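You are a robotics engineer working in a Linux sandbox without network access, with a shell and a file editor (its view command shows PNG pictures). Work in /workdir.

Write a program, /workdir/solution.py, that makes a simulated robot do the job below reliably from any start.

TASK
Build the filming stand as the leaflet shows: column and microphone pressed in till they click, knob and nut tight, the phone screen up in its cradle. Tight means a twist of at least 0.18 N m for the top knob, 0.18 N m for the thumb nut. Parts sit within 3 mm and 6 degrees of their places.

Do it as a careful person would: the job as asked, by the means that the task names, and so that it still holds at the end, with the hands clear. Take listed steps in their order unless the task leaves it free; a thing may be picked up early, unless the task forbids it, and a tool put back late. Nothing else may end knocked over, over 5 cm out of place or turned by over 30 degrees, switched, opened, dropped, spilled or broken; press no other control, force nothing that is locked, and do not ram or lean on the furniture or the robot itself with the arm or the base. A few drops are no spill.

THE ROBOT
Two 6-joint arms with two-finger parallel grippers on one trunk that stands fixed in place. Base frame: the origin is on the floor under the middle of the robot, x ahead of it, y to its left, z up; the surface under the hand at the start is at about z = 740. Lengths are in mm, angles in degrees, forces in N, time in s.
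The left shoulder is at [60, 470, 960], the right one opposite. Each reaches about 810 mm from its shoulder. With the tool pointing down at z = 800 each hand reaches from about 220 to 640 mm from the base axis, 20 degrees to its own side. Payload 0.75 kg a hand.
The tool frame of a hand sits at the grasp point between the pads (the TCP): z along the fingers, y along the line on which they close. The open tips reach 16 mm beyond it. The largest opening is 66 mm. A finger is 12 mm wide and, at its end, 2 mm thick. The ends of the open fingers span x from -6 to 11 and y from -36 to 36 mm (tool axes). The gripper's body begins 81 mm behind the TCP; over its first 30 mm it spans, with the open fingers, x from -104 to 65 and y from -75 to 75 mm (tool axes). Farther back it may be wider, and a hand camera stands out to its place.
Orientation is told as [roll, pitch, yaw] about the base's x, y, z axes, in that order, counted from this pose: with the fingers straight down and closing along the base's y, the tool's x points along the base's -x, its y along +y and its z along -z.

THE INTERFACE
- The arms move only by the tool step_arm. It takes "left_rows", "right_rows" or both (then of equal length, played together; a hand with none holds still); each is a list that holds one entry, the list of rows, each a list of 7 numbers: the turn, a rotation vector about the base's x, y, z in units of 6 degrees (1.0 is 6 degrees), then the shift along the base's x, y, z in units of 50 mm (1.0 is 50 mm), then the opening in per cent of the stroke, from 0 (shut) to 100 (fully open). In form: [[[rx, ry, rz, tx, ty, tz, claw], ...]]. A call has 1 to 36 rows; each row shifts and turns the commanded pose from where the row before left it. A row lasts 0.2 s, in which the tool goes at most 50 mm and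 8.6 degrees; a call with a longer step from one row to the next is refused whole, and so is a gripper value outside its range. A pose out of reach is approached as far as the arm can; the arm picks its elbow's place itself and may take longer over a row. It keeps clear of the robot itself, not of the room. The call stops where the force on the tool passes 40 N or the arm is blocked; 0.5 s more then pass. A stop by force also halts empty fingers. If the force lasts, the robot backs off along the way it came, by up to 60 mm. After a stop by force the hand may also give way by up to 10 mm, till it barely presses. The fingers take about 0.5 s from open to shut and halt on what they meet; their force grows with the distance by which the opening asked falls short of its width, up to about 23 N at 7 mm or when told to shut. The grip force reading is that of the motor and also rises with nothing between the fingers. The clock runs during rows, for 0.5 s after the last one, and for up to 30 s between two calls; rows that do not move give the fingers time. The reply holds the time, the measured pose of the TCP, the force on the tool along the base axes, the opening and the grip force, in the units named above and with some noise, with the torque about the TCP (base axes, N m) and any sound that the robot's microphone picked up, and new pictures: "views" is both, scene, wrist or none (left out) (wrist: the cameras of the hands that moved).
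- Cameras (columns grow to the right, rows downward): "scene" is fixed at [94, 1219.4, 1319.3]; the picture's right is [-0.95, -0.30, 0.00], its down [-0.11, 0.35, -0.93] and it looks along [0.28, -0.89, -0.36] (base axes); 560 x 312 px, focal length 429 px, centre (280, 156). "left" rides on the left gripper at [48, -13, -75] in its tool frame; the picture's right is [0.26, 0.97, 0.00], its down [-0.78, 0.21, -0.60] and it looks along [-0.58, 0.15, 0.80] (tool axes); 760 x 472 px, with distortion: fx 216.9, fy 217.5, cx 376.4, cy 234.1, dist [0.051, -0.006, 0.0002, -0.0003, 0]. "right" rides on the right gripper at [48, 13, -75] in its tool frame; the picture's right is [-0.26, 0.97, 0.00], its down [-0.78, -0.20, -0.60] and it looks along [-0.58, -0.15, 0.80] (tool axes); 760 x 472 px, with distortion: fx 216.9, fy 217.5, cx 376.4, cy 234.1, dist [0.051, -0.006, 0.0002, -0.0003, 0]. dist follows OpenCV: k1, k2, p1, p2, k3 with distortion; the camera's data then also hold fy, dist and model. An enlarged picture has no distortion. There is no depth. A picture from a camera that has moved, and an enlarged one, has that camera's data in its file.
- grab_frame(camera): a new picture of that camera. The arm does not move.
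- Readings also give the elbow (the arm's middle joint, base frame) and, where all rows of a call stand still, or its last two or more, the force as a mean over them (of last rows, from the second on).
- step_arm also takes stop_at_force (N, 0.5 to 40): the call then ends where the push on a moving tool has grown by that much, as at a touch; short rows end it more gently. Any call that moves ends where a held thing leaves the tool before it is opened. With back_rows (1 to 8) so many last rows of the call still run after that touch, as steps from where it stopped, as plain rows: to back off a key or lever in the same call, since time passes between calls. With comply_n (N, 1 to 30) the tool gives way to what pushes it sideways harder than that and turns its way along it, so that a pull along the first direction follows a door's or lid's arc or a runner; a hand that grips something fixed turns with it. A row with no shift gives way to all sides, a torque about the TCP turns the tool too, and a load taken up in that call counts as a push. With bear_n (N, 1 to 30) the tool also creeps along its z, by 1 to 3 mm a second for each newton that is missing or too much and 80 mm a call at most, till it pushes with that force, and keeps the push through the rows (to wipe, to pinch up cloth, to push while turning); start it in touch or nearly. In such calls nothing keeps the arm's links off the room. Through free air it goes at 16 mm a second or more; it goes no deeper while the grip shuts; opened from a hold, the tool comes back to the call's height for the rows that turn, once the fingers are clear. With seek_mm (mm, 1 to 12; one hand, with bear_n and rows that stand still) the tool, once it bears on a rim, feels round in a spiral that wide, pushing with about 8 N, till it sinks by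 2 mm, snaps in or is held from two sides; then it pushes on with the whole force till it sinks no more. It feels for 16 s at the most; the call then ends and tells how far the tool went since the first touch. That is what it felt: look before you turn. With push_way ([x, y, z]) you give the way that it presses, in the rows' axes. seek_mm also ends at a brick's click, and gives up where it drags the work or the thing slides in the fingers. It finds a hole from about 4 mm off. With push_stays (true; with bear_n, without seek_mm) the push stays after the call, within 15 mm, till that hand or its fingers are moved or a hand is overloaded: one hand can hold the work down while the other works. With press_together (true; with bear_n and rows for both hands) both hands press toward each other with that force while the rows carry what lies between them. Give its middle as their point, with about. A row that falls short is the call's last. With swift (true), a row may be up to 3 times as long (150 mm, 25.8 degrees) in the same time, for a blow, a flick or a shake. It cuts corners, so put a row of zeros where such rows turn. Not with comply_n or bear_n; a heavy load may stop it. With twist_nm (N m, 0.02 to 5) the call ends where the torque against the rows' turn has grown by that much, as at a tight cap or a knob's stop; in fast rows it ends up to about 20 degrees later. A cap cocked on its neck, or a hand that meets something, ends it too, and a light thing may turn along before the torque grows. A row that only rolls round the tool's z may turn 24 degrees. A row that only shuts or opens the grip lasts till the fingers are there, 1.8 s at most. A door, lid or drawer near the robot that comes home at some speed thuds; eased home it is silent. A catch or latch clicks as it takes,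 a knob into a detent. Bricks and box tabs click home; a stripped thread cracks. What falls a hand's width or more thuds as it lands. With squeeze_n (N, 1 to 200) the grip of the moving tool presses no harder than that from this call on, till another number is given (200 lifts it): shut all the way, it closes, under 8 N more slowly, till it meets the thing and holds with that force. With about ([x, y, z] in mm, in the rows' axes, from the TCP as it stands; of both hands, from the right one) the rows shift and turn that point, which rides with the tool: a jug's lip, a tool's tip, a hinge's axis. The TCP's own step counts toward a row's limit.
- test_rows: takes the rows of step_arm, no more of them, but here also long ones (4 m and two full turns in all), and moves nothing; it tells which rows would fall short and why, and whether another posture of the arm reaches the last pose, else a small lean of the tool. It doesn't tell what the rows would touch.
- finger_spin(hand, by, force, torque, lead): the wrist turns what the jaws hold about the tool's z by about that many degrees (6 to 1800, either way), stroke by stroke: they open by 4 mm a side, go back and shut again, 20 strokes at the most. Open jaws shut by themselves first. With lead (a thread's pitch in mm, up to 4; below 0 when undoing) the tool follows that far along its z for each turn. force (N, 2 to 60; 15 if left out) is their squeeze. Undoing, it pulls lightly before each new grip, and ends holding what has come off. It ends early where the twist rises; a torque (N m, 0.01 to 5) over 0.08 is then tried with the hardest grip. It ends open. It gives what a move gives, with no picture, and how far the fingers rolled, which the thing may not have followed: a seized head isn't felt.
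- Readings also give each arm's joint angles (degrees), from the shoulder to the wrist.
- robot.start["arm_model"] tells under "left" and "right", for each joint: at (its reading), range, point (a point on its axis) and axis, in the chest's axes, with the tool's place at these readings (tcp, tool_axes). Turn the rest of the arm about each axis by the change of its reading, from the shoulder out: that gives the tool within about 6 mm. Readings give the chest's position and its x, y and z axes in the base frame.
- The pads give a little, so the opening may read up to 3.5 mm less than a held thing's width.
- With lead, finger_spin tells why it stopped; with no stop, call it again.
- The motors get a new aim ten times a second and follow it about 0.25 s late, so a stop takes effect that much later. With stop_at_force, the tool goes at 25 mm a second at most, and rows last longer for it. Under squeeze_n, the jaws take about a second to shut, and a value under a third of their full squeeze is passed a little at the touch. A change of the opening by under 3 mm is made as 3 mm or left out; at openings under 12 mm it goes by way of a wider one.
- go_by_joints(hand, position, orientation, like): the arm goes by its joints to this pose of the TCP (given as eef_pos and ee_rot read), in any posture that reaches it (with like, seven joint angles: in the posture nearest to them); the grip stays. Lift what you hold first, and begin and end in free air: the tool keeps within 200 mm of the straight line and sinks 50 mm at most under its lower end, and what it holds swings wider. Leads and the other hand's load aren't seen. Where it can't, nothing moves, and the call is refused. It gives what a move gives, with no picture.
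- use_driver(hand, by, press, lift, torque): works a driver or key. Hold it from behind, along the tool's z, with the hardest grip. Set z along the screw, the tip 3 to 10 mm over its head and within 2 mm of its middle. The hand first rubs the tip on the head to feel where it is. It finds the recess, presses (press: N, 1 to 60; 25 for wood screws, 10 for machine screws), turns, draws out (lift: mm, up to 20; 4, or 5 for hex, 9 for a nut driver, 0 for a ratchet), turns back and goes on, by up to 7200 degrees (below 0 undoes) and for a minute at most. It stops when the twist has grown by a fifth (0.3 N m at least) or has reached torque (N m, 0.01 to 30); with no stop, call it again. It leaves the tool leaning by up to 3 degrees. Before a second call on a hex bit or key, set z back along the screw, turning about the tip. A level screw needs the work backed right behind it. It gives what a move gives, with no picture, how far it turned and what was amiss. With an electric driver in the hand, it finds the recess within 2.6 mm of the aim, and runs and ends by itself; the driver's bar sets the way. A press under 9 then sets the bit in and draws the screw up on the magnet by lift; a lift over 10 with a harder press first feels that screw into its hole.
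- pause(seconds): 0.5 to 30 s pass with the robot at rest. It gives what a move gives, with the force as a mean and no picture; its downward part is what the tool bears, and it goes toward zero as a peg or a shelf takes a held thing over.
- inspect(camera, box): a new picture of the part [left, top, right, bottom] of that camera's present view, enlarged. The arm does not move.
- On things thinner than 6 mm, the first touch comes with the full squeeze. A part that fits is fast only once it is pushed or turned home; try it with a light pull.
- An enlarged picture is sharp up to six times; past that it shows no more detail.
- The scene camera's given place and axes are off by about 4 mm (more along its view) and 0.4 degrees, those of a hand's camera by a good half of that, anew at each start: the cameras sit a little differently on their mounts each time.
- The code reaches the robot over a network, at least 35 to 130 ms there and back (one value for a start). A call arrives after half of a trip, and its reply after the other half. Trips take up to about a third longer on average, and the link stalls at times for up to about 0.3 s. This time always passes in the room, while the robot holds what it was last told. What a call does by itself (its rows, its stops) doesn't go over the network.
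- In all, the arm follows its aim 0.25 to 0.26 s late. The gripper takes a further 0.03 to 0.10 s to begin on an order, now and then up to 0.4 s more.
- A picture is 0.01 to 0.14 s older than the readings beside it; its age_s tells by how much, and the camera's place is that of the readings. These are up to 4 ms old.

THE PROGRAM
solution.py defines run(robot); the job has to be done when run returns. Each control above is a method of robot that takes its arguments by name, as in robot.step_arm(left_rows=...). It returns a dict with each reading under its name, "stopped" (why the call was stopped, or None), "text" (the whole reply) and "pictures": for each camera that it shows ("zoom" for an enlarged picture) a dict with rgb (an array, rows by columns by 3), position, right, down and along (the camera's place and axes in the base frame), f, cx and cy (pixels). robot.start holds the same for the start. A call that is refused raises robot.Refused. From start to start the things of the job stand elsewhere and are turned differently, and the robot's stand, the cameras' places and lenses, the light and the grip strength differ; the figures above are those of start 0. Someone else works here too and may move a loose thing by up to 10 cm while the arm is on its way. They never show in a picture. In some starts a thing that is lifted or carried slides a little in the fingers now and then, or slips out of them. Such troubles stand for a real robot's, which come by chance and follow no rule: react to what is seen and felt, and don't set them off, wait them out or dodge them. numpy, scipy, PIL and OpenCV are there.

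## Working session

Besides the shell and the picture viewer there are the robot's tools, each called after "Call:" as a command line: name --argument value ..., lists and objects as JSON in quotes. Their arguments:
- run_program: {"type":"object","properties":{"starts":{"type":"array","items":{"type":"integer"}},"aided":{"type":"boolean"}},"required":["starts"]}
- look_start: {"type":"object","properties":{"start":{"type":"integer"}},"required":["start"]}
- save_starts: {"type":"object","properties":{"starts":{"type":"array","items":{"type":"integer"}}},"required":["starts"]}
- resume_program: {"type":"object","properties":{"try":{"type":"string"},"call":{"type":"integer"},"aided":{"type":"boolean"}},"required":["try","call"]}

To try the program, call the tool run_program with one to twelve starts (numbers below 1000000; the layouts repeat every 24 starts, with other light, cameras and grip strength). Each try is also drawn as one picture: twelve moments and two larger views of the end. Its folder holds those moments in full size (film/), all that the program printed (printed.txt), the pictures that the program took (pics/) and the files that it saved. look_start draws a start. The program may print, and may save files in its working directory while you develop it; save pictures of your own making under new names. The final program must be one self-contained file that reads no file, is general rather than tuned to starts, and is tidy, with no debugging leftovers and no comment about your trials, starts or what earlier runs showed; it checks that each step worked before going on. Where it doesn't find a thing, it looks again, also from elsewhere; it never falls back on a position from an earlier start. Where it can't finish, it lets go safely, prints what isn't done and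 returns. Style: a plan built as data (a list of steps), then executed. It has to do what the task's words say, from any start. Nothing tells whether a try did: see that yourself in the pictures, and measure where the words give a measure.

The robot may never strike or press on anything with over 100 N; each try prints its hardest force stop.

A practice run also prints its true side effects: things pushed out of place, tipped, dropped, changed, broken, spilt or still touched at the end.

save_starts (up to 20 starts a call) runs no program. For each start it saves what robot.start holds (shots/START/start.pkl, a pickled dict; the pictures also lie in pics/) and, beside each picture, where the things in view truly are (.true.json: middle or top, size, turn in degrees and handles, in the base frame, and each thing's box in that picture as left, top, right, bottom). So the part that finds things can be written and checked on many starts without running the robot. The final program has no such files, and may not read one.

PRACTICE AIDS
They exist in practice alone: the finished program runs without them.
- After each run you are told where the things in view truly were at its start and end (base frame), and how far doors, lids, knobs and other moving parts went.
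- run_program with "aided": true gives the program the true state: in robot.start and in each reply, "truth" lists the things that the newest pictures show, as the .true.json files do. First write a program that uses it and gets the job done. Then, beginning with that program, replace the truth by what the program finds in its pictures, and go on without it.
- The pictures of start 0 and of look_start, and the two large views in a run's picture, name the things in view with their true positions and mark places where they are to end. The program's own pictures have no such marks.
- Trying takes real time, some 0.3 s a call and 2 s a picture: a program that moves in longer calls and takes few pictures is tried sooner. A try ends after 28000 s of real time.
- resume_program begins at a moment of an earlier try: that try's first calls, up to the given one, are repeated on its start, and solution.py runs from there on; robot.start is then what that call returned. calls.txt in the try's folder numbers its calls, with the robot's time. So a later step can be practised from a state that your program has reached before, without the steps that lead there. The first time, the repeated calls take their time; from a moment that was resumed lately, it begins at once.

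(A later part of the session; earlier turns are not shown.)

```bash
cd /workdir && cat src/j_scout.py src/k_fitting.py src/m_plan.py
```

```text
# ---------------------------------------------------------------------------
# Looking
# ---------------------------------------------------------------------------
PARKED = np.array([-8.0, -20.0, 105.0, 0.0, 90.0, 0.0])
# Where the right hand looks over its half of the table from: x, y, azimuth and tilt (the left one's are mirrored),
# and how these change from one round of looking to the next
LOOKOUTS = [(-120, -260, 0, 12), (-20, -400, 75, 15), (30, -300, 140, 0), (-40, -140, -70, 5), (-150, -150, 35, 25)]
DETOURS = [(0, 0, 0, 0), (30, -90, -35, 5), (-50, 70, 40, 10)]
HAND_DOUBT, SEAT_DOUBT = (1.5, 1.5, 1.5, 0.25, 0.25, 0.25), (0.3, 0.3, 0.5, 0.4, 0.4, 0.8)
BASE_DOUBT, GRIP_DOUBT = (1.5, 1.5, 0.1, 0.03, 0.03, 0.6), (2, 0.6, 2, 1.5, 3, 1.5)
GOOD_FIT, FAIR_FIT = 0.68, 0.52


class Scout:
    """Keeps the room's picture of the world true."""

    def __init__(self, robot, room):
        self.robot, self.room, self.seats = robot, room, {}

    def park(self, arm):
        if np.abs(arm.q - PARKED).max() > 3:
            self.room.travel(arm, PARKED)

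    def shoot(self, arm):
        whole = arm.picture()
        return Shot(arm, [whole, arm.picture(whole.ground(np.array([(190, 10), (570, 250)])))])

    def sweep(self, arm, detour):
        """Shots of the arm's half of the table from all its lookouts."""
        shots = []
        for x, y, azimuth, tilt in np.add(LOOKOUTS, detour):
            T = shifted(aimed(azimuth * arm.sign, tilt), (x, y * arm.sign, 280))
            inward = unit((arm.root[:3, 3] - T[:3, 3]) * (1, 1, 0))
            q = arm.joints(shifted(T, np.outer(np.arange(0, 300, 10), inward)))
            q[:, 4:] = q[:, 4:].clip(JOINT_LOW[4:] + 5, JOINT_HIGH[4:] - 5)
            movers = arm.movers(np.nan_to_num(q), Arm.STROKE, arm.load)
            room = clearance(movers, self.room.obstacles() + arm.other.bodies, 30)
            costs = strain(q) + np.arange(len(q)) + crowding(room, 15, 30, 5)
            if np.isfinite(costs.min()):
                with suppress(Trouble):
                    self.room.travel(arm, q[costs.argmin()])
                    shots.append(self.shoot(arm))
        self.park(arm)
        return shots

    def survey(self):
        """Finds the mat, calibrates the arms on it and finds the things."""
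        room, mat = self.room, mat_in(self.robot.start["pictures"]["scene"])
        if mat is None:
            raise Trouble("the mat is nowhere to be seen")
        for arm in room.arms:
            arm.told_root = inv(mat) @ arm.shoulder
            arm.calibrate()
        room.locate_stand()
        shots = []
        for arm in room.arms:
            for detour in DETOURS:
                own = self.sweep(arm, detour)
                if calibrate_on_mat(arm, own) >= 3:
                    break
            else:
                raise Trouble(f"the {arm.side} camera doesn't show the mat clearly")
            shots += own
        room.locate_stand()
        self.take_stock(shots)

    def take_stock(self, shots=()):
        """Finds the base and all loose things afresh, looking from elsewhere as long as one is missing."""
        room, shots = self.room, list(shots)
        for detour in DETOURS:
            if any(detour) or not shots:
                shots += [shot for arm in room.arms for shot in self.sweep(arm, detour)]
            if not self.seek(shots):
                break
        if not room.built:
            raise Trouble("the base is nowhere to be seen")

    def seek(self, shots):
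        """Finds the things in these shots; returns how many are missing."""
        room, missing = self.room, 0
        search = Search(shots, [])
        things = [search.leaflet()]
        base = search.find("base", [body.T for body in room.built[:1]])
        if base is None:
            return len(KINDS)
        room.built = room.built or [base]
        room.built[0].T = pose(base.place * (1, 1, 0), spin(2, yaw_of(base.T)))
        things += room.built
        search, held = Search(shots, things), [arm.held for arm in room.arms if arm.held]
        for kind in KINDS:
            wanted = max(1, sum(step.part == kind and step.action == "fit" for step in PLAN))
            for _ in range(wanted - sum(body.name == kind for body in things + held)):
                body = search.find(kind, [body.world for body in room.loose(kind) if body not in held])
                things += [body] * bool(body)
                missing += not body
        room.things = things + held
        return missing

    def match(self, views, part, doubt, starts):
        """Fits a part to the views from each of these poses, the likeliest first; returns whether it was found."""
        before, rated = part.T, []
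        for part.T in starts:
            score = fit(views, [part], {part: doubt}, self.room.things, (5, 3, 1.5, 1))[part]
            rated.append((merit_of(score) - 0.07 * bool(rated), part.T))
            if rated[-1][0] > GOOD_FIT:
                break
        merit, T = max(rated, key=lambda entry: entry[0])
        part.T = T if merit > FAIR_FIT else before
        return merit > FAIR_FIT

    def look_at(self, arm, part):
        """Measures a standing part afresh; returns whether it is still about where it was."""
        view = arm.picture(apply(part.world, part.shape.hull * 1.15))
        starts = [part.T, *shifted(part.T, circle(7, 0, n=6))]
        return self.match([view], part, (3, 3, 1, 1, 1, 3), starts)

    def look_at_load(self, arm):
        """Measures how a part lies in the fingers, where it may have slid or swung; returns whether it was found."""
        part = arm.held
        view = arm.picture(apply(part.world, part.shape.hull * 1.15))
        slides = [(0, 0, 0), *(circle(7, 0, n=6)[:, [0, 2, 1]]), *(circle(14, 0, n=8)[:, [0, 2, 1]])]
        slips = [(slide, 0) for slide in slides] + [(0, angle * side) for angle in range(10, 91, 10) for side in (-1, 1)]
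        starts = [pose(PINCH + slide, spin(1, angle)) @ pose(-PINCH) @ part.T for slide, angle in slips]
        starts[1:1] = part.T @ spin(2, [-15, 15, -30, 30] if KINDS[part.name][1] == 90 else [])
        return self.match([view], part, GRIP_DOUBT, starts)

    def study(self, arms, host, mouth, span, radii=(3, 1.5, 0.8)):
        """Measures, by the cameras of these arms, how the built and the held parts lie around the mouth."""
        room, base = self.room, self.room.built[0]
        held = [arm.held for arm in arms if arm.held]
        points = mouth + span * np.vstack([circle(1, -0.5, n=8), circle(1, 1, n=8)])
        views = [arm.picture(points) for arm in arms] + [arm.picture() for arm in arms if len(arms) == 1]
        near = [body for body in room.built
                if body.shape.distance(apply(inv(body.world), mouth[None]), 200)[0] < 2 * span]
        free = {base: BASE_DOUBT, **{arm.hand: HAND_DOUBT for arm in arms}, **{part: GRIP_DOUBT for part in held}}
        free.update({body: SEAT_DOUBT for body in host.chain() + near if body is not base})
        scores = fit(views, held + near, free, room.things, radii, self.seats)
        for arm in arms:
            arm.keep_trim()
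        return {body: merit_of(score) for body, score in scores.items()}

    def gauge(self, step, part, arms):
        """Measures how a part that was let go lies to its seat, first by these arms' cameras, then from elsewhere.

        Returns the step from the seat to the part, or None if the part isn't there."""
        room, seat = self.room, pose(step.seat)
        for arm in [None] * bool(arms) + room.arms:
            if arm:
                hiders = [body for body in room.standing if body is not part]
                shown = apply(part.world, part.shape.skin[part.shape.skin[:, 2] > part.shape.middle[2]])
                q, arms = room.vantage(arm, shown[thinned(len(shown), 30)], hiders), [arm]
                if q is None:
                    continue
                room.travel(arm, q)
            part.T = self.seats[part]
            merits = self.study(arms, part, apply(part.world, part.shape.middle), step.span, (5, 3, 1.5, 0.8))
            if merits[part] > GOOD_FIT:
                return gap(seat, part.T)
            heights = np.arange(0, step.clear + 4, 4)
            points = apply(part.parent.world @ shifted(seat, np.outer(heights, Z)), part.shape.hull).reshape(-1, 3)
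            starts = [part.T, *shifted(seat, np.outer(heights, Z))]
            if self.match([arm.picture(points) for arm in arms], part, (2, 2, 3, 4, 4, 4), starts):
                return gap(seat, part.T)
        return None
# ---------------------------------------------------------------------------
# Bringing a held part into its seat
# ---------------------------------------------------------------------------
class Fitting:
    """A held part over its seat. Heights count from the seat; offsets and leans are in the host's axes."""

    def __init__(self, scout, step, host, hold):
        self.scout, self.step, self.host, self.hold = scout, step, host, hold
        self.arm, self.part, self.watchers = hold.arm, hold.arm.held, [hold.arm]
        self.seat = pose(step.seat)

    def tool_at(self, height, offset=0 * Z, lean=0 * Z):
        return self.host.world @ nudged(self.seat, np.append(height * Z + offset, lean)) @ inv(self.part.T)

    @property
    def miss(self):
        return gap(self.seat, inv(self.host.world) @ self.part.world)

    @property
    def height(self):
        return self.miss[2]

    @property
    def mouth(self):
        return apply(self.host.world @ self.seat, (self.step.gate + self.step.clear) / 2 * Z)

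    def post_watcher(self):
        """Brings the other arm's camera to where it sees the seat from the side."""
        room, arm, hold = self.scout.room, self.arm, self.hold
        points = self.mouth + np.vstack([circle(self.step.span / 3, z, n=6) for z in (2, 12)])
        sight = unit(self.mouth - (self.tool_at(self.step.clear + 5) @ arm.camera.T)[:3, 3])
        q = room.vantage(arm.other, points, [body for body in room.standing if body is not self.host],
                         arm.movers(hold.postures, hold.opening), sight)
        if q is not None:
            with suppress(Blocked):
                if np.abs(q - arm.other.q).max() > 0.5:
                    room.travel(arm.other, q)
                self.watchers = room.arms

    def check(self, radii=(3, 1.5, 0.8)):
        """Measures the part and the stand afresh; both must show."""
        merits = self.scout.study(self.watchers, self.host, self.mouth, self.step.span, radii)
        if min(merits.pop(self.part), max(merits.values())) < FAIR_FIT:
            raise Trouble(f"the {self.step.part} doesn't show clearly over its seat")

    def move(self, *stations):
        """Goes in touch through these stations (height, offset, lean), a millimetre or two a row."""
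        tools = [self.arm.hand.T] + [self.tool_at(*station) for station in stations]
        self.arm.trace(np.vstack([between(a, b, 4) for a, b in zip(tools, tools[1:])]), 2, free=False)

    def bearings(self):
        """The ways in which the part may lean, the easiest first."""
        room, step = self.scout.room, self.step
        ways = spin(2, step.bearings)[:, :3, 0]
        q = self.arm.joints(np.array([self.tool_at(step.gate, 0 * Z, LEAN * np.cross(Z, way)) for way in ways]))
        space = clearance(self.arm.movers(np.nan_to_num(q), self.arm.width), room.obstacles(), 10)
        costs = np.minimum(strain(q), 30) + crowding(space, 0, 10, 20) + np.where(leeway(q) > -2, 0, np.inf)
        return [ways[i] for i in np.argsort(costs) if np.isfinite(costs[i])]

    def drop_in(self, offset):
        gate = self.step.gate
        self.arm.settle(self.tool_at(gate + 1.5 + 2.2 * (self.step.clear > gate), offset), 0.8, 3)
        self.move((gate - 6, offset))

    def lean_in(self, way):
        """Leans the part so that its low side dips past the rim, draws that side to the wall and rights the part."""
        gate, girth, lean = self.step.gate, self.step.girth, LEAN * np.cross(Z, way)
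        draw, dip = np.sign(girth) * way, abs(girth) * np.radians(LEAN)
        slack = np.clip(abs(girth) / 3, 1.1, 2.5)
        self.arm.glide(self.tool_at(gate + 8, 0 * Z, lean), 4)
        self.arm.settle(self.tool_at(gate + dip + 1.5, -slack * draw, lean), 0.9, 3)
        self.move((gate - 3, -slack * draw, lean))
        note("dipped", self.miss, gate)
        self.move((gate - 3, 3 * draw, lean))
        note("drawn", self.miss)
        self.move((gate - 4, 2.5 * draw), (gate - 7, 0 * Z))

    def rock(self, level, reach, lean, twist=0.0):
        """Bears down toward a height while going round in a small circle, leaning outward and twisting to and fro."""
        stations = [(level, reach * way, lean * np.cross(Z, way) + (-1) ** i * twist * Z)
                    for i, way in enumerate(circle(1, 0, n=4))]
        self.move(*stations, (level,))

    def enter(self):
        """Gets the part past its gate, now straight and now leaning, and rocks it where it all but goes in."""
        step, arm = self.step, self.arm
        ways = self.bearings()
        for attempt in range(9):
            if attempt:
                arm.glide(self.tool_at(step.gate + 6), 4, free=False)
                self.check()
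            with suppress(Blocked):
                if ways and (attempt % 3 != 0 if step.chamfered else attempt % 3 != 2):
                    way = ways.pop(0)
                    self.lean_in(way)
                    ways.append(way)
                else:
                    way = None
                    self.drop_in(0.25 * np.sqrt(attempt) * spin(2, 137.5 * attempt)[:3, 0])
                note("enter", attempt, way, "sank", step.gate - self.height, self.miss)
                if -2.2 <= self.height - step.gate < 1.5:
                    self.rock(step.gate - 6, 1.3, 0.8, 1.5)
                    note("enter", attempt, "rock", "sank", step.gate - self.height, self.miss)
            if self.height < step.gate - 2.2:
                return
        raise Trouble(f"the {step.part} doesn't go in")

    def slide(self):
        """Lowers the part to where it is let go, rocking it where it sticks."""
        end, stride, stalls = self.hold.drop + self.step.proud, 6.0, 0
        while self.height > end + 1 and stalls <= self.step.rocks:
            start = self.height
            level = max(start - stride, end - 3)
            if stride < 6:
                self.rock(level, 0.7, 0.6 + stalls / 5)
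            else:
                self.arm.glide(self.tool_at(level), 5, free=False)
            note("slide", stride, level, self.miss)
            stuck = start - self.height < (start - level) / 2
            stride, stalls = (5.0, stalls + 1) if stuck else (min(2 * stride, 18), stalls)

    def run(self):
        """Returns how far over its seat the part will stay when it is let go."""
        step, arm = self.step, self.arm
        self.post_watcher()
        self.check((5, 3, 1.5, 0.8))
        arm.glide(self.tool_at(step.clear + 6), 5)
        self.check()
        if step.clear > step.gate:
            arm.glide(self.tool_at(step.gate + 6), 5)
        self.enter()
        self.slide()
        height = max(self.height, 0)
        if step.twist:
            arm.stroke(self.host.world @ self.seat, self.tool_at(height - 1), step.twist, self.hold.opening)
        return min(height, step.proud)
# ---------------------------------------------------------------------------
# The plan
# ---------------------------------------------------------------------------
LEAN = 7.0
CORNERS, ALL_ROUND, SIDES = (45, 135, 225, 315), tuple(range(0, 360, 45)), (90, 270)


@dataclass(frozen=True)
class Step:
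    """An action with a part. To fit it is to bring it to its seat, a place in its host's frame.

    Coming down, it is free till clear mm over its seat and is guided from gate mm on. girth is half the width of the
    peg that it puts in (below 0: of the hole that it puts over a peg). It may be let go drop mm over its seat."""
    action: str
    part: str
    host: str = ""
    seat: tuple = ()
    gate: float = 0.0
    clear: float = 0.0
    girth: float = 0.0
    bearings: tuple = ALL_ROUND
    chamfered: bool = True
    drop: float = 0.0
    proud: float = 0.0
    rocks: int = 2
    twist: float = 0.0
    span: float = 42.0
    torque: float = 0.0


PLAN = [
    Step("fit", "column", "base", (*COLUMN_AT, 14), 27.6, 27.6, 14, CORNERS, False, proud=2.5),
    Step("press", "column"),
    Step("fit", "microphone", "base", (*MIC_AT, 15.8), 13.8, 13.8, 3, chamfered=False, proud=2.5),
    Step("press", "microphone"),
    Step("fit", "short spacer", "column", (0, 0, 33.8), 159.4, 184, -14, CORNERS, drop=45),
    Step("fit", "yoke", "column", (0, 0, 88.8), 104.4, 129, -14, CORNERS, rocks=8),
    Step("fit", "long spacer", "column", (0, 0, 104.8), 88.4, 113, -14, CORNERS, drop=35),
    Step("fit", "boom", "column", (0, 0, 179.8), 13.4, 38, -14, CORNERS, rocks=5),
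    Step("fit", "washer", "column", (0, 0, 195.8), 21.9, 21.9, -4, drop=9),
    Step("fit", "knob", "column", (0, 0, 204.8), 12.9, 12.9, -4, proud=9, twist=20),
    Step("tighten", "knob", torque=0.18),
    Step("fit", "lamp", "yoke", (LAMP_HOLE[0], -LAMP_HOLE[1], -8), 23.7, 23.7, 14.5, chamfered=False),
    Step("fit", "lamp", "yoke", (*LAMP_HOLE, -8), 23.7, 23.7, 14.5, chamfered=False),
    Step("fit", "weight", "boom", (BOOM_STUD, 0, 15.8), 40.2, 40.2, -4, drop=27),
    Step("fit", "weight", "boom", (BOOM_STUD, 0, 27.8), 28.2, 28.2, -4, drop=15),
    Step("fit", "nut", "boom", (BOOM_STUD, 0, 39.8), 16.2, 16.2, -4, proud=13, twist=20),
    Step("tighten", "nut", torque=0.18),
    Step("fit", "cradle", "boom", (CRADLE_AT, 0, 15.8), 5.7, 5.7, -4, SIDES, span=70),
    Step("fit", "phone", "cradle", (0, 0, 7.4), 6.9, 6.9, 25, (0, 180), span=70),
]


def run(robot):
    builder, left = Builder(robot), list(PLAN)
    try:
        builder.scout.survey()
        while left:
            builder.carry_out(left[0])
            left.pop(0)
    except Trouble as trouble:
        print(f"Giving up: {trouble}. Not done:", ", ".join(f"{step.action} {step.part}" for step in left))
    builder.retire()
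```

```bash
cd /workdir && cat src/i_grasp.py src/g_room.py
```

```text
# ---------------------------------------------------------------------------
# Choosing how to hold a part
# ---------------------------------------------------------------------------
# Where a part may be pinched: the point, the angle from its y to the line of closing, its width there, and a cost
BITES = {
    "column": [((0, 0, z), 90, 20.1, abs(z - 95) / 3) for z in (45, 60, 78, 95, 112, 128, 142)],
    "microphone": [((0, 0, 56), 90, 22.6, 0), ((0, 0, 32), 90, 13.7, 6)],
    "short spacer": [((0, 0, z), 90, 29.6, abs(z - 30) / 3) for z in (18, 30, 43)],
    "long spacer": [((0, 0, z), 90, 29.6, abs(z - 38) / 4) for z in (22, 38, 52, 64)],
    "yoke": [((0, y, 9), 90, 34, abs(y) / 2.5) for y in (0, -20, 20, -40, 40, -58, 58)]
    + [((-25, y, 9), 0, 41.8, 90) for y in (-96, 96)],
    "boom": [((x, 0, 9), 0, 31.6, abs(x + 5) / 2.5) for x in (-60, -40, -20, 0, 20)],
    "washer": [((0, 0, z), 90, 30, 5 * (z - 6.5)) for z in (6.5, 7.5, 8.5)],
    "weight": [((0, 0, z), 90, 42, 4 * (z - 7)) for z in (7, 9, 11)],
    "knob": [((0, 0, z), 90, 31.4, 3 * (z - 11)) for z in (11, 14)],
    "nut": [((0, 0, z), 90, 25.5, 3 * (z - 10)) for z in (10, 13)],
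    "lamp": [((0, 0, 38.5), 90, 34, 0), ((0, 0, 12), 90, 29.5, 60)],
    "cradle": [((0, y, z), 90, 57.4, abs(y) / 2 + 4 * (z - 6)) for y in (0, -14, 14) for z in (6, 8)],
    "phone": [((0, y, z), 90, 55.2, abs(y) / 2 + 4 * (z - 6.5)) for y in (0, -14, 14) for z in (6.5, 8.5)],
}
# Where a built part may be pressed down (at a width of 0: with the tips of the shut fingers), and the tool's leans
LEANS = np.union1d(np.arange(-175, 180, 10), [0])
PRESSES = {
    "column": ([((0, 0, 46), 90, 20.1, 0)] + [((0, 0, 204), angle, 7.7, 40) for angle in range(0, 90, 15)],
               LEANS[LEANS >= 0]),
    "microphone": ([((0, 6, 85), 90, 0, 0)], np.arange(60, 81, 5)),
    "base": ([((x, y, 22), angle, 0, np.hypot(x + 15, y) / 6) for x in (-58, -22) for y in (-55, -20, 20, 55)
              for angle in range(10, 360, 20)], np.arange(15, 76, 15)),
}
# Where on a built part another may be set down for a while, and how large that may be
LEDGES = {
    "base": ([(x, y, 11.7) for x in (-58, -30, 0) for y in (-55, -25, 0, 25, 55)], 130),
    "yoke": ([(0, y, 15.6) for y in (-96, -55, 55, 96)], 25),
    "boom": ([(x, 0, 15.6) for x in (-48,)], 25),
}
HAND_HULL = np.vstack([palm_shape(1).hull, palm_shape(-1).hull, finger_shape(1).hull, finger_shape(-1).hull])


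def lowest_of_hand(tools):
    return (tools[..., 2, :3] @ HAND_HULL.T).min(-1) + tools[..., 2, 3]


class Grasps:
    """Grasps of a kind of part: the tool's poses in the part's frame, in all its symmetries, the widths and costs.

    give: the share by which a width may shrink as the part turns in the fingers."""

    def __init__(self, kind, poses, widths, costs, give=0.0):
        self.turned = spin(2, np.arange(0, 360, KINDS[kind][1] or 10)) @ poses[:, None]
        self.widths, self.costs, self.give = np.array(widths), np.array(costs), give


def askew(bites):
    """These bites of a square part, turned to take it by its corners. That will do for fetching it."""
    return [(apply(spin(2, skew), (0, -back, point[2])), angle + skew, width * np.abs(spin(2, skew)[0]).sum(),
             cost + 2 * abs(skew) + 3 * back)
            for point, angle, width, cost in bites for skew in (-30, -17, 17, 30) for back in (0, 5)]


@cache
def grasps_of(kind, manner="square"):
    """The grasps for carrying a part ("square" or "askew") or for "pressing" it."""
    leans = {0: np.arange(0, 180, 5), 90: np.arange(0, 180, 10)}.get(KINDS[kind][1], LEANS)
    bites, leans = PRESSES[kind] if manner == "pressing" else (BITES[kind], leans)
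    bites = askew(bites) if manner == "askew" else bites
    tools = (spin(1, -leans)[:, None] @ DOWN @ spin(2, [0, 180])).reshape(-1, 4, 4) @ pose(-PINCH)
    poses = np.vstack([pose(point) @ spin(2, angle) @ tools for point, angle, _, _ in bites])
    widths, costs = (np.repeat([bite[i] for bite in bites], len(tools)) for i in (2, 3))
    part = [Body(kind, SHAPES[kind], pose(z * Z)) for z in (-2, 2)]
    fingers = [(finger_shape(s), poses @ shifted(np.eye(4), np.outer(widths / 2 * s, Y))) for s in (-1, 1)]
    free = (clearance([(palm_shape(s), poses) for s in (-1, 1)], part, 3) > 0) & (clearance(fingers, part, 1) > -0.8)
    return Grasps(kind, poses[free], widths[free], costs[free], 0.25 * (manner == "askew"))


@dataclass(eq=False)
class Hold:
    """One way of holding a part at one place: the tool's pose in the part's frame, and how it comes and goes."""
    arm: Arm
    part: Body
    grasp: np.ndarray
    width: float
    narrowest: float
    postures: np.ndarray
    opening: float = 0.0
    way: tuple = (0, 0, 1)
    height: float = 0.0
    drop: float = 0.0
    cost: float = 0.0


class Holds:
    """The ways in which an arm can hold a part at a pose, carry it so high from there, and let go of it.

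    drop: how far over the pose the part is let go; twist: how far the hand must be able to turn it there;
    keep_off: more bodies to keep clear of; margin: more room for all that reaches as high as the part."""

    def __init__(self, room, arm, part, P, height, drop=0.0, twist=0.0, grasps=None, keep_off=(), margin=0.0):
        self.arm, self.grasps, self.known = arm, grasps or grasps_of(part.name), {}
        self.height, self.drop = height, drop
        self.part, self.obstacles = Body(part.name, part.shape, P), room.obstacles(part) + list(keep_off)
        self.firm = [b for b in self.obstacles if b is room.table or b in room.built or b.name.endswith("rest")]
        self.margin, level = margin, P[2, 3] + 5 if margin else np.inf
        self.firm = [body for body in self.firm if apply(body.world, body.shape.hull)[:, 2].max() < level]
        self.tools = shifted(P, drop * Z) @ self.grasps.turned
        moves = [pose(Z * rise) for rise in np.linspace(0, height - drop, int((height - drop) / 30) + 2)]
        self.turns = int(np.ceil(twist / 9))
        moves = list(P @ spin(2, np.linspace(-twist, 0, self.turns, endpoint=False)) @ inv(P)) + moves
        self.q = arm.joints(np.array(moves)[:, None, None] @ self.tools)
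        smooth = np.abs(np.diff(self.q, axis=0)).max((0, 3)) < 45
        above = lowest_of_hand(self.tools) > ground_at(P[:3, 3]) - 7
        self.bounds = np.where(smooth & above, strain(self.q).max(0) + 20 * (drop > 0), np.inf)
        for failed in room.shunned:
            alike = self.tools[..., :3, 2] @ (failed.part.T @ failed.grasp)[:3, 2] > 0.93
            self.bounds += 40 * alike * (failed.arm is arm)

    def danger(self, q, opening):
        """The cost of what the arm comes near in these postures. Fingers may all but touch what is firm."""
        palm, *fingers, forearm = self.arm.movers(q, opening)
        loose = [body for body in self.obstacles if body not in self.firm]
        room = np.minimum(clearance([palm, forearm], self.obstacles, 18), clearance(fingers, loose, 18)) - self.margin
        return crowding(room, 1, 12, 60) + crowding(clearance(fingers, self.firm, 4), 0.6, 4, 15 + 6 * self.margin)

    def best(self, g):
        """The best hold with this grasp, or None."""
        if g not in self.known:
            holds, costs = {}, self.bounds[g].copy()
            able = np.isfinite(costs)
            if able.any():
                costs[able] += self.danger(self.q[0, g, able], self.grasps.widths[g])

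            def surcharge(s):
                holds[s] = self.hold(g, s)
                return holds[s].cost - costs[s] if holds[s] else np.inf

            self.known[g] = holds.get(cheapest(costs, surcharge, 12))
        return self.known[g]

    def hold(self, g, s):
        arm, tool, width, q = self.arm, self.tools[g, s], self.grasps.widths[g], self.q[:, g, s]
        cost = self.bounds[g, s] + self.danger(q, width).max()
        back, up = -tool[:3, 2], Z - tool[:3, 1] * tool[2, 1]
        ways = ((unit(up + back), 0), (unit(up), 1), (back, 2)) if np.isfinite(cost) else ()
        options = [(way, min(width + spare, Arm.STROKE), price + extra)
                   for way, price in ways for spare, extra in ((20, 0), (10, 10))]
        paths = [arm.joints(shifted(tool, np.outer((0, 7, 15, 28, BACK_OFF), way))) for way, _, _ in options]
        bounds, dangers = [option[2] + strain(path).max() / 2 for option, path in zip(options, paths)], {}

        def surcharge(i):
            path, opening = np.vstack([q[:self.turns], paths[i]]), options[i][1]
            room = clearance(arm.movers(path, opening), [self.part], 12)
            dangers[i] = np.inf if room.min() < 1 else self.danger(path, opening).max() + 2 * (12 - room[-1])
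            return dangers[i]

        i = cheapest(bounds, surcharge, 12)
        if i is None:
            return None
        way, opening, _ = options[i]
        return Hold(arm, self.part, self.grasps.turned[g, s], width, width * (1 - self.grasps.give),
                    np.vstack([q, paths[i]]), opening, way, self.height, self.drop, cost + bounds[i] + dangers[i])

    @cached_property
    def costs(self):
        """For each grasp, the cost of its best hold."""
        holds = [self.best(g) for g in range(len(self.bounds))]
        return self.grasps.costs + [hold.cost if hold else np.inf for hold in holds]


class InHand:
    """Ways in which an arm has a part in its hand, wherever it got it."""

    def __init__(self, arm, part, grasps):
        self.arm, self.part, self.grasps = arm, part, grasps
        self.costs, self.bounds = grasps.costs, np.zeros((len(grasps.costs), 1))

    def best(self, g):
        width = self.grasps.widths[g]
        return Hold(self.arm, self.part, self.grasps.turned[g, 0], width, width, self.arm.q[None])


class Held(InHand):
    """The one way in which an arm holds what it has in its hand now."""

    def __init__(self, arm):
        super().__init__(arm, arm.held, Grasps(arm.held.name, inv(arm.held.T)[None], [arm.width + 0.8], [0]))

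    @property
    def is_firm(self):
        """Whether the pads lie square on the part, and enough of both."""
        part, pad = self.part, np.array([(x, 0, z) for x in (0, 2.4, 4.8, 7.2) for z in range(-5, 16, 2)])
        pads = [apply(inv(part.T), pad + side * (self.arm.width / 2 - 2) * Y) for side in (-1, 1)]
        is_square = (grasps_of(part.name).turned[..., :3, 1] @ part.T[1, :3]).max() > np.cos(np.radians(12))
        return is_square and all((part.shape.distance(points, 1) < 0).sum() > 4 for points in pads)


def best_carry(*places):
    """The cost of the cheapest grasp that holds at all of these places, and its holds."""
    grasps = places[0].grasps
    bounds = grasps.costs + sum(place.bounds.min(1) for place in places)

    def total(g):
        if any(place.best(g) is None for place in places):
            return np.inf
        return grasps.costs[g] + sum(place.best(g).cost for place in places)

    g = cheapest(bounds, lambda g: total(g) - bounds[g], 25)
    return (np.inf, None) if g is None else (total(g), [place.best(g) for place in places])


def spots_for(room, part, tilts):
    """Poses in which the part could be set down so tilted for a while, and for each whether it lies on a ledge."""
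    shape, period, rest = part.shape, KINDS[part.name][1], resting(part.name, tilts)
    yaws = np.arange(0, 360, 20) if any(tilts) else np.arange(0, period or 1, 15)
    grid = np.stack(np.meshgrid(np.arange(-150, 121, 30), np.arange(-600, 601, 40), [0]), -1).reshape(-1, 3)
    beyond = (np.abs(grid[:, :2]) - MAT_HALF).max(1)
    places = list(grid[beyond < -max(14, shape.radius / 3)])
    places += list(grid[(beyond > shape.radius + 5) & (grid[:, 0] > TABLE_FRONT + shape.radius)] + Z * TABLE_LEVEL)
    on_ground = len(places)
    for body in room.built:
        points, most = LEDGES.get(body.name, ([], 0))
        places += [apply(body.world, point) for point in points if shape.radius < most]
    spots = shifted(spin(2, yaws) @ rest, np.array(places)[:, None])
    ledge = np.repeat(np.arange(len(places)) >= on_ground, len(yaws))
    spots = spots.reshape(-1, 4, 4)
    free = clearance([(shape, shifted(spots, 14 * Z))], room.obstacles(part), 13) > 12
    return spots[free], ledge[free]


def best_detour(part, picks, seats, now, then, any_way_up=False):
    """The cost of the cheapest way to a seat with a new grip at a spot between, and the holds of its first leg.

    now and then: the room as it is, and as it will be for the second leg."""
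    usual, *others = KINDS[part.name][2]
    others.sort(key=lambda tilts: abs(tilt_of(resting(part.name, tilts)) - tilt_of(part.world)))
    for tilts in [usual, *others] if any_way_up else [usual]:
        cost, holds = detour(part, tilts, picks, seats, now, then)
        if holds:
            break
    return cost, holds


def long_detour(part, picks, seats, room):
    """Like best_detour, but with a new grip at two spots."""
    arms = {pick.arm for pick in picks if np.isfinite(pick.costs).any()}
    any_way = [InHand(arm, part, grasps_of(part.name)) for arm in room.arms if arm in arms]
    cost, holds = best_detour(part, any_way, seats, room, room) if arms else (np.inf, None)
    if holds:
        stage = Holds(room, holds[1].arm, part, holds[1].part.T, LIFT)
        more, holds = best_detour(part, picks, [stage], room, room, True)
        cost += more
    return cost, holds


def detour(part, tilts, picks, seats, now, then):
    """The best detour on which the part is set down so tilted."""
    (spots, ledge), rest = spots_for(then, part, tilts), resting(part.name, tilts)
    free = clearance([(part.shape, shifted(spots, 14 * Z))], now.obstacles(part), 13) > 12
    spots, ledge = spots[free & (~ledge | (now is then))], ledge[free & (~ledge | (now is then))]

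    def bounds(holds):
        result = np.full(len(spots), np.inf)
        for g in np.flatnonzero(np.isfinite(holds.costs)):
            turned = holds.grasps.turned[g, ::1 + holds.grasps.turned.shape[1] // 13]
            for chosen, tools in ((ledge, turned), (~ledge, turned[lowest_of_hand(rest @ turned) > 0])):
                if chosen.any() and len(tools):
                    costs = holds.costs[g] + strain(holds.arm.joints(spots[chosen, None] @ tools)).min(1)
                    result[chosen] = np.minimum(result[chosen], costs)
        return result

    first, second = (np.array([bounds(holds) for holds in ends] or [0 * ledge]) for ends in (picks, seats))
    neighbours = [body for body in {*now.obstacles(part), *then.obstacles(part)} if body.name not in ("table", "base")]
    room = clearance([(part.shape, spots)], neighbours, 70)
    extra = np.where(ledge, 30, 0.4 * (70 - room)) + np.linalg.norm(spots[:, :3, 3] - part.place, axis=1) / 40
    costs, legs = first.min(0) + second.min(0) + extra, {}

    def surcharge(i):
        total = extra[i]
        for ends, bound, room in ((seats, second, then), (picks, first, now))[not seats:]:
            end = ends[bound[:, i].argmin()]
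            cost, legs[i] = best_carry(end, Holds(room, end.arm, part, spots[i], LIFT, grasps=end.grasps))
            total += cost
            if legs[i] is None:
                break
        legs[i] = total, legs[i]
        return total - costs[i]

    i = cheapest(costs, surcharge, 70, 150)
    return (np.inf, None) if i is None else legs[i]
# ---------------------------------------------------------------------------
# The room: what stands where, and ways through it
# ---------------------------------------------------------------------------
BACK_OFF, LIFT = 45.0, 40.0


def cheapest(costs, surcharge, slack=0.0, most=None):
    """The index of the least cost plus surcharge(index), which is dear to reckon; None if all are infinite.

    One that is within slack of the least will do, and so will the best of the most likely ones."""
    least, choice = np.inf, None
    for i in np.argsort(costs)[:most]:
        if not costs[i] + slack < least:
            break
        total = costs[i] + surcharge(i)
        if total < least:
            least, choice = total, i
    return choice


def crowding(room, least, ample, price):
    """The cost of so little room: nothing where it is ample, the price at the least, infinite below that."""
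    return np.where(room >= least, price * ((ample - np.minimum(room, ample)) / (ample - least)) ** 2, np.inf)


def strain(q):
    """The cost of a posture: infinite out of reach, and rising near the joints' limits."""
    room = np.minimum(q - JOINT_LOW, JOINT_HIGH - q) / (10, 12.5, 14, 40, 16, 25)
    return np.where(leeway(q) > 0, np.maximum(1 - room, 0) ** 2 @ (20, 35, 20, 20, 20, 20), np.inf)


def travel_length(a, b):
    """About how many millimetres the hand's parts go from one posture to another."""
    return np.linalg.norm((a - b) * (8, 8, 7, 4, 4, 3), axis=-1)


def exposure(places):
    """The cost of carrying a thing through these places, by how far it could fall and how near to the table's edge."""
    heights, inside = places[:, 2].clip(1), places[:, 0] - TABLE_FRONT
    return heights / 40 + 40 * np.clip(1 - (inside - 20) / (0.6 * heights), 0, 1)


class Room:
    # Ways out of a tight place: so far up, toward the shoulder and back along the tool
    LIFTS = ((0, 0, 0), (40, 0, 0), (10, 0, 50), (90, 0, 0), (70, 20, 70), (160, 0, 0), (160, 60, 0), (140, 40, 90),
             (250, 130, 0), (320, 240, 0))

    def __init__(self, arms):
        self.arms = arms
        self.table, self.wall = Body("table", TABLE_SHAPE), Body("wall", WALL_SHAPE)
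        self.stand = Body("stand", STAND_SHAPE)
        self.things, self.built, self.shunned = [Body("unseen", UNSEEN_SHAPE)], [], []

    def locate_stand(self):
        right, left = sorted(self.arms, key=lambda arm: -arm.sign)
        across = left.root[:3, 3] - right.root[:3, 3]
        T = spin(2, np.degrees(np.arctan2(-across[0], across[1])))
        self.stand.T = shifted(T, right.root[:3, 3] - apply(T, right.shoulder[:3, 3]))

    @property
    def standing(self):
        return [body for body in self.things if all(body is not arm.held for arm in self.arms)]

    def obstacles(self, but=None):
        return [self.table, self.wall, self.stand] + [body for body in self.standing if body is not but]

    def loose(self, kind):
        return [body for body in self.things if body.name == kind and body not in self.built]

    def seat(self, step):
        """A step's host, and the pose in which its part is to sit."""
        host = next(body for body in self.built if body.name == step.host)
        return host, host.world @ pose(step.seat)

    def lift_for(self, part, least=LIFT):
        """How far a part has to rise to be free of what it sits in or on."""
        lifts = least + np.arange(0, 200, 10)
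        free = clearance([(part.shape, shifted(part.world, np.outer(lifts, Z)))], self.obstacles(part), 7) > 6
        return lifts[free.argmax()]

    def raised(self, arm, q, height, pull, back):
        """The posture with the tool drawn back, higher and nearer to the shoulder, or nearer still if it must be."""
        T = arm.frames(q)[-1] @ pose(-back * Z)
        inward = unit((arm.root[:3, 3] - T[:3, 3]) * (1, 1, 0))
        options = arm.joints(shifted(T, height * Z + np.outer(pull + np.arange(0, 300, 10), inward)))
        options = options[options[:, 2] > min(q[2], JOINT_LOW[2] + 6) - 1]
        if height == 0 or not len(options):
            return q
        lifted = np.clip(options[0], JOINT_LOW, JOINT_HIGH)
        if np.abs(lifted - q)[[3, 5]].max() > 60:
            lifted[3:] = q[3:]
        return lifted

    def room_for(self, arm, q, opening, cap=30):
        return clearance(arm.movers(q, opening, arm.load), self.obstacles() + arm.other.bodies, cap)

    def way_out(self, arm, q, is_free):
        """Postures from q on, found by groping at random, to one from which the arm can rise freely."""
        ways, latest = [[q]], [q]
        for aim in np.random.default_rng(0).uniform(JOINT_LOW, JOINT_HIGH, (500, 6)):
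            if latest and is_free(latest[-1], self.raised(arm, latest[-1], *self.LIFTS[-2])):
                return latest
            way = ways[travel_length(np.array([way[-1] for way in ways]), aim).argmin()]
            step = way[-1] + (aim - way[-1]) * 40 / travel_length(aim, way[-1])
            latest = way + [step] if is_free(way[-1], step) else []
            ways += [latest] * bool(latest)
        return [q]

    def route(self, arm, goal, opening):
        """A way from the arm's posture to the goal, lifted at either end as far as need be; the fingers change to
        the opening on its middle leg. Returns its postures, and the opening and the room in each."""
        ends = ((arm.q, arm.width), (goal, opening))
        allowances = [(q, self.room_for(arm, q, width)[0] - 1.5) for q, width in ends]

        @cache
        def leg(a, b, openings, least=6.5):
            """Near an end that is tight itself, less than the least room will do."""
            path = np.linspace(a, b, int(travel_length(np.array(a), b) / 22) + 2)
            room = np.min([self.room_for(arm, path, each) for each in set(openings)], 0)
            needed = np.min([start + travel_length(path, q) / 10 for q, start in allowances], 0).clip(None, least)
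            costs = 0.25 * (30 - room) ** 2 + (exposure(arm.frames(path)[-1][:, :3, 3]) if arm.held else 0)
            return path, np.full(len(path), openings[-1]), room, costs[1:].sum() if all(room >= needed) else np.inf

        def legs(out, into):
            stations = [tuple(q) for q in out + into]
            openings = [arm.width] * len(out) + [opening] * len(into)
            return map(leg, stations, stations[1:], zip(openings, openings[1:]))

        def danger(i):
            total = 0
            for *_, cost in legs(*routes[i]):
                total += cost
                if total == np.inf:
                    break
            return total

        def escape(q, width, least):
            return self.way_out(arm, q, lambda a, b: leg(tuple(a), tuple(b), (width,), least)[-1] < np.inf)

        for least in (None, 14, 6.5):
            first, last = (escape(*end, least) if least else [end[0]] for end in ends)
            lifted = [[self.raised(arm, way[-1], *lift) for lift in self.LIFTS] for way in (first, last)]
            routes = [([*first, a], [b, *last[::-1]]) for a in lifted[0] for b in lifted[1]]
            choice = cheapest([travel_length(np.diff(a + b, axis=0), 0).sum() for a, b in routes], danger, 40)
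            if choice is not None:
                return map(np.concatenate, list(zip(*legs(*routes[choice])))[:3])
        raise Blocked(f"there is no free way for the {arm.side} arm")

    def travel(self, arm, goal, opening=Arm.STROKE):
        """Takes the arm to a posture: swiftly where there is room, slowly near things and at both ends."""
        if leeway(goal) < -4:
            raise Blocked(f"the {arm.side} arm can't reach that far")
        if arm.astray:
            arm.sync()
        arm.trim = np.eye(4)
        path, openings, room = self.route(arm, goal, arm.width if arm.held else opening)
        lengths = travel_length(path[1:], path[:-1])
        gone = np.concatenate([[0], np.cumsum(lengths)])
        pace = np.minimum(np.interp(room, (8, 30), (16, 55)), 16 + 0.4 * np.minimum(gone, gone[-1] - gone))
        rows = paced(np.column_stack([path, openings]), lengths / np.minimum(pace[1:], pace[:-1]))
        arm.follow(rows[:, :6], openings=None if arm.held else rows[:, 6])

    def vantage(self, arm, points, hiders, keep_off=(), across=None, ranges=(170, 230, 300, 380)):
        """A posture in which the arm's camera sees the points well, from across that direction if one is given.

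        keep_off: shapes with their poses, which the arm must leave room for."""
        middle, mount = points.mean(0), arm.camera.T
        turns = aimed(*np.meshgrid(np.arange(0, 360, 15), np.arange(-15, 76, 15))).reshape(-1, 4, 4)
        turns = np.vstack([turns, turns @ spin(2, 180)])
        marks = [apply(mount, unit((0, -rise, 1)) * distance) for rise in (0.3, 0.65) for distance in ranges]
        q = np.vstack([arm.q] + [arm.joints(shifted(turns, middle - apply(turns, mark))) for mark in marks])
        q = q[leeway(q) > 0]
        cameras = arm.frames(q)[-1] @ mount
        sights, local = middle - cameras[:, :3, 3], apply(inv(cameras), middle)
        distances, slant = np.linalg.norm(sights, axis=1), unit(sights)
        costs = strain(q) + np.abs(distances - ranges[0]) / 7 + np.minimum(travel_length(q, arm.q) / 50, 12)
        costs += np.where(unit(local) @ unit((0, -0.45, 1)) > 0.93, 0, np.inf) + 10 * (np.abs(q - arm.q).max(1) > 0)
        if across is None:
            costs += 80 * (1 + slant[:, 2])
        else:
            costs += 50 * (unit(slant[:, :2]) @ across[:2]) ** 2 + 60 * (slant[:, 2] + 0.55) ** 2
        obstacles = self.obstacles() + arm.other.bodies
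        others = [Body("", shape, T) for shape, poses in keep_off for T in poses]

        def surcharge(i):
            unseen = hidden_from(cameras[i, :3, 3], points, hiders + arm.other.bodies).mean()
            movers = arm.movers(q[i], Arm.STROKE)
            cost = 150 * unseen + crowding(clearance(movers, obstacles, 35), 15, 35, 30)[0]
            return cost + crowding(clearance(movers, others, 50), 25, 50, 30)[0] if np.isfinite(cost) else cost

        i = cheapest(costs, surcharge, 8, 500)
        return None if i is None else q[i]
```

```bash
cd /workdir && ls shots runs; cat /tmp/s1.txt | tail -n +80 | head -100; cat dev/stress.sh; ps aux | grep mock | head
```

```text
runs:
002_start1
003_start0
004_start0
005_start0
007_start0
008_start0
009_start0
010_start0
011_start0
012_start0
013_start0
014_start0
014_start1
015_start4
016_start0
016_start1
016_start13
016_start5
016_start7
016_start8
016_start9
017_start4
018_start4
019_start0
019_start4
019_start5
020_start0
021_start4
021_start5
021_start9
022_start4
023_start4
024_start0
025_start4
026_start0
026_start13
026_start4
026_start5
027_start13
027_start4
028_start0
029_start0
030_start0
031_start0
031_start1
031_start10
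031_start13
031_start2
031_start3
031_start4
031_start5
031_start6
031_start7
031_start8
031_start9
032_start10
032_start11
032_start12
032_start14
032_start15
032_start16
032_start17
032_start18
032_start19
032_start20
032_start21
032_start22

shots:
0
1
10
11
12
13
2
3
4
5
6
7
8
9
    TURN r55u az-0 c59 50 l45^ az-30 c10 [-58.  20.  22.] 10.2
    cradle [-134.  338.   -0.] l5u az-88 c5 | l5u az45 c4 [0. 0. 8.] via [-120.  160.    0.] 5s
    sim 1729 s, 1009 calls, cpu 36 s
== 031_start0@-453,145
    yoke [ 81. 323.  -0.] l55u az-89 c20 | l55u az-90 c28 [  0. -40.   9.] via [-74.   0.  12.] 2s
    boom [-12. 270.   0.] l1^ az-8 c0 | l0u az-52 c0 [0. 0. 9.] via [-73. 210.  -0.] 2s
    TURN r30u az15 c21 75 l45^ az-30 c2 [-58.  55.  22.] 6.9
    TURN r50u az-25 c48 75 l45^ az-30 c2 [-58.  55.  22.] 10.2
    cradle [-134.  338.   -0.] l15u az-89 c11 | l15u az-90 c9 [-0.  0.  8.] via [-120.  160.    0.] 6s
    sim 1593 s, 916 calls, cpu 35 s
== 031_start4@-453,145
Trouble in 'fit yoke': no hand can bring the yoke to its place
    STOCK
Trouble in 'fit yoke': no hand can bring the yoke to its place
    STOCK
Trouble in 'fit yoke': no hand can bring the yoke to its place
    STOCK
Trouble in 'fit yoke': no hand can bring the yoke to its place
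    STOCK
Trouble in 'fit yoke': no hand can bring the yoke to its place
    STOCK
Trouble in 'fit yoke': no hand can bring the yoke to its place
    GAVE UP 'fit yoke' failed again and again
    sim 177 s, 114 calls, cpu 42 s
== 031_start0@-453,-5
    yoke [ 81. 323.  -0.] l0u az-8 c0 | l0u az-158 c0 [0. 0. 9.] via [ 31. 560.  -6.] 3s
    boom [-12. 270.   0.] l5^ az84 c0 | l5^ az-105 c0 [0. 0. 9.] via [ -5. 261.  -0.] 3s
    TURN r50u az5 c24 75 l45^ az-10 c0 [-22.  20.  22.] 6.9
    lamp [ 120. -254.    0.] r42^ az-14 c0 | r40^ az40 c1 [ 0.  0. 38.] via [-120.  120.    0.] 2s
    TURN r60u az10 c85 50 l45^ az-10 c0 [-22.  20.  22.] 10.2
    sim 1788 s, 996 calls, cpu 36 s
== 032_start14@-453,95
    short spacer [-22. 175.   0.] l20u az8 c7 | l20u az-165 c1 [ 0. -0. 30.] via [-120.  160.    0.] 2s
    yoke [ 43. 270.   0.] l15u az-90 c5 | l15u az15 c2 [  0. -20.   9.] via [-23. 172.   0.] 3s
    boom [-22. 324.  -0.] l25u az95 c8 | l25u az45 c15 [-20.   0.   9.] via [-76. 174.  -0.] 3s
    TURN r30u az-5 c21 75 l60u az-30 c0 [-58.  20.  22.] 6.9
    TURN r50u az-10 c36 50 l60u az-30 c0 [-58.  20.  22.] 10.2
    cradle [-124.  362.    0.] l0^ az86 c2 | l0u az-38 c2 [0. 0. 8.] via [-120.  360.    0.] 5s
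    sim 1697 s, 1016 calls, cpu 37 s
== 031_start5@-403,-5
    column [  98. -311.   18.] r16^ az73 c36 | r18^ az-40 c0 [ 0.  0. 95.] via [  37. -450.   10.] 4s
    yoke [ 35. 348.   0.] l35^ az89 c101 | l35^ az-90 c3 [ 0. 20.  9.]  0s
    TURN r45u az5 c23 75 l45^ az-10 c0 [-22.  20.  22.] 6.9
    lamp [  19. -320.    0.] r69u az108 c0 | r70u az30 c61 [ 0.  0. 38.] via [-30. 120.   0.] 2s
    close travel right 1.2
    TURN r55u az5 c71 75 l45^ az-10 c0 [-22.  20.  22.] 10.2
    sim 1612 s, 902 calls, cpu 40 s
== 032_start21@-403,45
    ASIDE long spacer 10.0 inf [120. -80.   0.]
    boom [-12. 270.   0.] l25u az88 c7 | l25u az30 c12 [0. 0. 9.] via [-73. 170.  -0.] 3s
    TURN r30u az15 c22 75 l45^ az-10 c0 [-22.  20.  22.] 6.9
    TURN r50u az-10 c37 50 l45^ az-10 c0 [-22.  20.  22.] 10.2
    sim 1595 s, 976 calls, cpu 37 s
== 031_start7@-353,45
    TURN r30u az15 c21 75 l45^ az-10 c2 [-22.  20.  22.] 6.9
    TURN r45u az-15 c53 75 l45^ az-10 c2 [-22.  20.  22.] 10.2
    sim 1497 s, 869 calls, cpu 36 s
== 032_start17@-503,-55
    column [ 100. -165.    5.] r50^ az0 c4 | r42u az40 c8 [  0.   0. 112.] via [11. 95. 27.] 2s
Trouble in 'fit microphone': no hand can bring the microphone to its place
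    STOCK
Trouble in 'fit microphone': no hand can bring the microphone to its place
    STOCK
Trouble in 'fit microphone': no hand can bring the microphone to its place
    STOCK
Trouble in 'fit microphone': no hand can bring the microphone to its place
    STOCK
Trouble in 'fit microphone': no hand can bring the microphone to its place
    STOCK
Trouble in 'fit microphone': no hand can bring the microphone to its place
    GAVE UP 'fit microphone' failed again and again
    sim 101 s, 60 calls, cpu 24 s
== 031_start3@-503,145
    ASIDE long spacer 14.6 inf [   0. -480.   -6.]
    microphone [ 122. -319.   10.] r45u az44 c150 | r57u az-120 c54 [ 0.  0. 56.] via [-102. -528.   -1.] 2s
    yoke [112. 262.   0.] l35^ az0 c7 | l35^ az-15 c1 [-25.  96.   9.] via [-45.  48.  12.] 1s
    boom [-12. 343.   0.] l5^ az81 c3 | l5^ az30 c24 [0. 0. 9.] via [-73. 210.  -0.] 3s
    TURN r35u az-15 c22 75 l60u az-30 c21 [-58.  55.  22.] 6.9
    TURN r50u az-10 c37 50 l60u az-30 c21 [-58.  55.  22.] 10.2
    cradle [-100.  315.    0.] l15^ az90 c9 | l15^ az-120 c9 [0. 0. 8.] via [-120.  200.    0.] 4s
    sim 1713 s, 1030 calls, cpu 34 s
== 031_start7@-353,145
    boom [  2. 344.  -1.] l1^ az6 c1 | l0^ az-36 c0 [0. 0. 9.] via [  5. 219.  -0.] 3s
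    TURN r5u az-5 c15 75 l45u az-30 c5 [-22.  55.  22.] 6.9
    TURN r15u az-25 c32 75 l45u az-30 c5 [-22.  55.  22.] 10.2
    sim 1392 s, 880 calls, cpu 33 s
== 031_start8@-503,145
    yoke [112. 262.   0.] l35^ az0 c7 | l35^ az-15 c31 [-25.  96.   9.] via [-45.  18.  12.] 1s
Trouble in 'fit long spacer': no hand can bring the long spacer to its place
    STOCK
Trouble in 'fit long spacer': no hand can bring the long spacer to its place
    STOCK
Trouble in 'fit long spacer': no hand can bring the long spacer to its place
    STOCK
Trouble in 'fit long spacer': no hand can bring the long spacer to its place
    STOCK
Trouble in 'fit long spacer': no hand can bring the long spacer to its place
    STOCK
Trouble in 'fit long spacer': no hand can bring the long spacer to its place
    GAVE UP 'fit long spacer' failed again and again
#!/bin/bash
# stress.sh SEED N OUT
cd /workdir; python3 - $1 $2 <<'P' | OMP_NUM_THREADS=1 xargs -n 6 nice python3 dev/mock.py > $3 2>&1
import random,os,sys
random.seed(int(sys.argv[1]))
runs={int(r.split('start')[1]):r for r in sorted(os.listdir('runs')) if r[:3] in('031','032')}
for i in range(int(sys.argv[2])): print('%s@%d,%d'%(random.choice(list(runs.values())),random.choice([-353,-403,-403,-453,-453,-503]),random.choice([-55,-5,-5,45,95,145])))
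P
agent    13133  0.0  0.0   3528  2404 ?        S    18:04   0:00 xargs -n 6 nice python3 dev/mock.py
agent    13535  0.0  0.0   4320  2652 ?        S    18:39   0:00 grep mock
```

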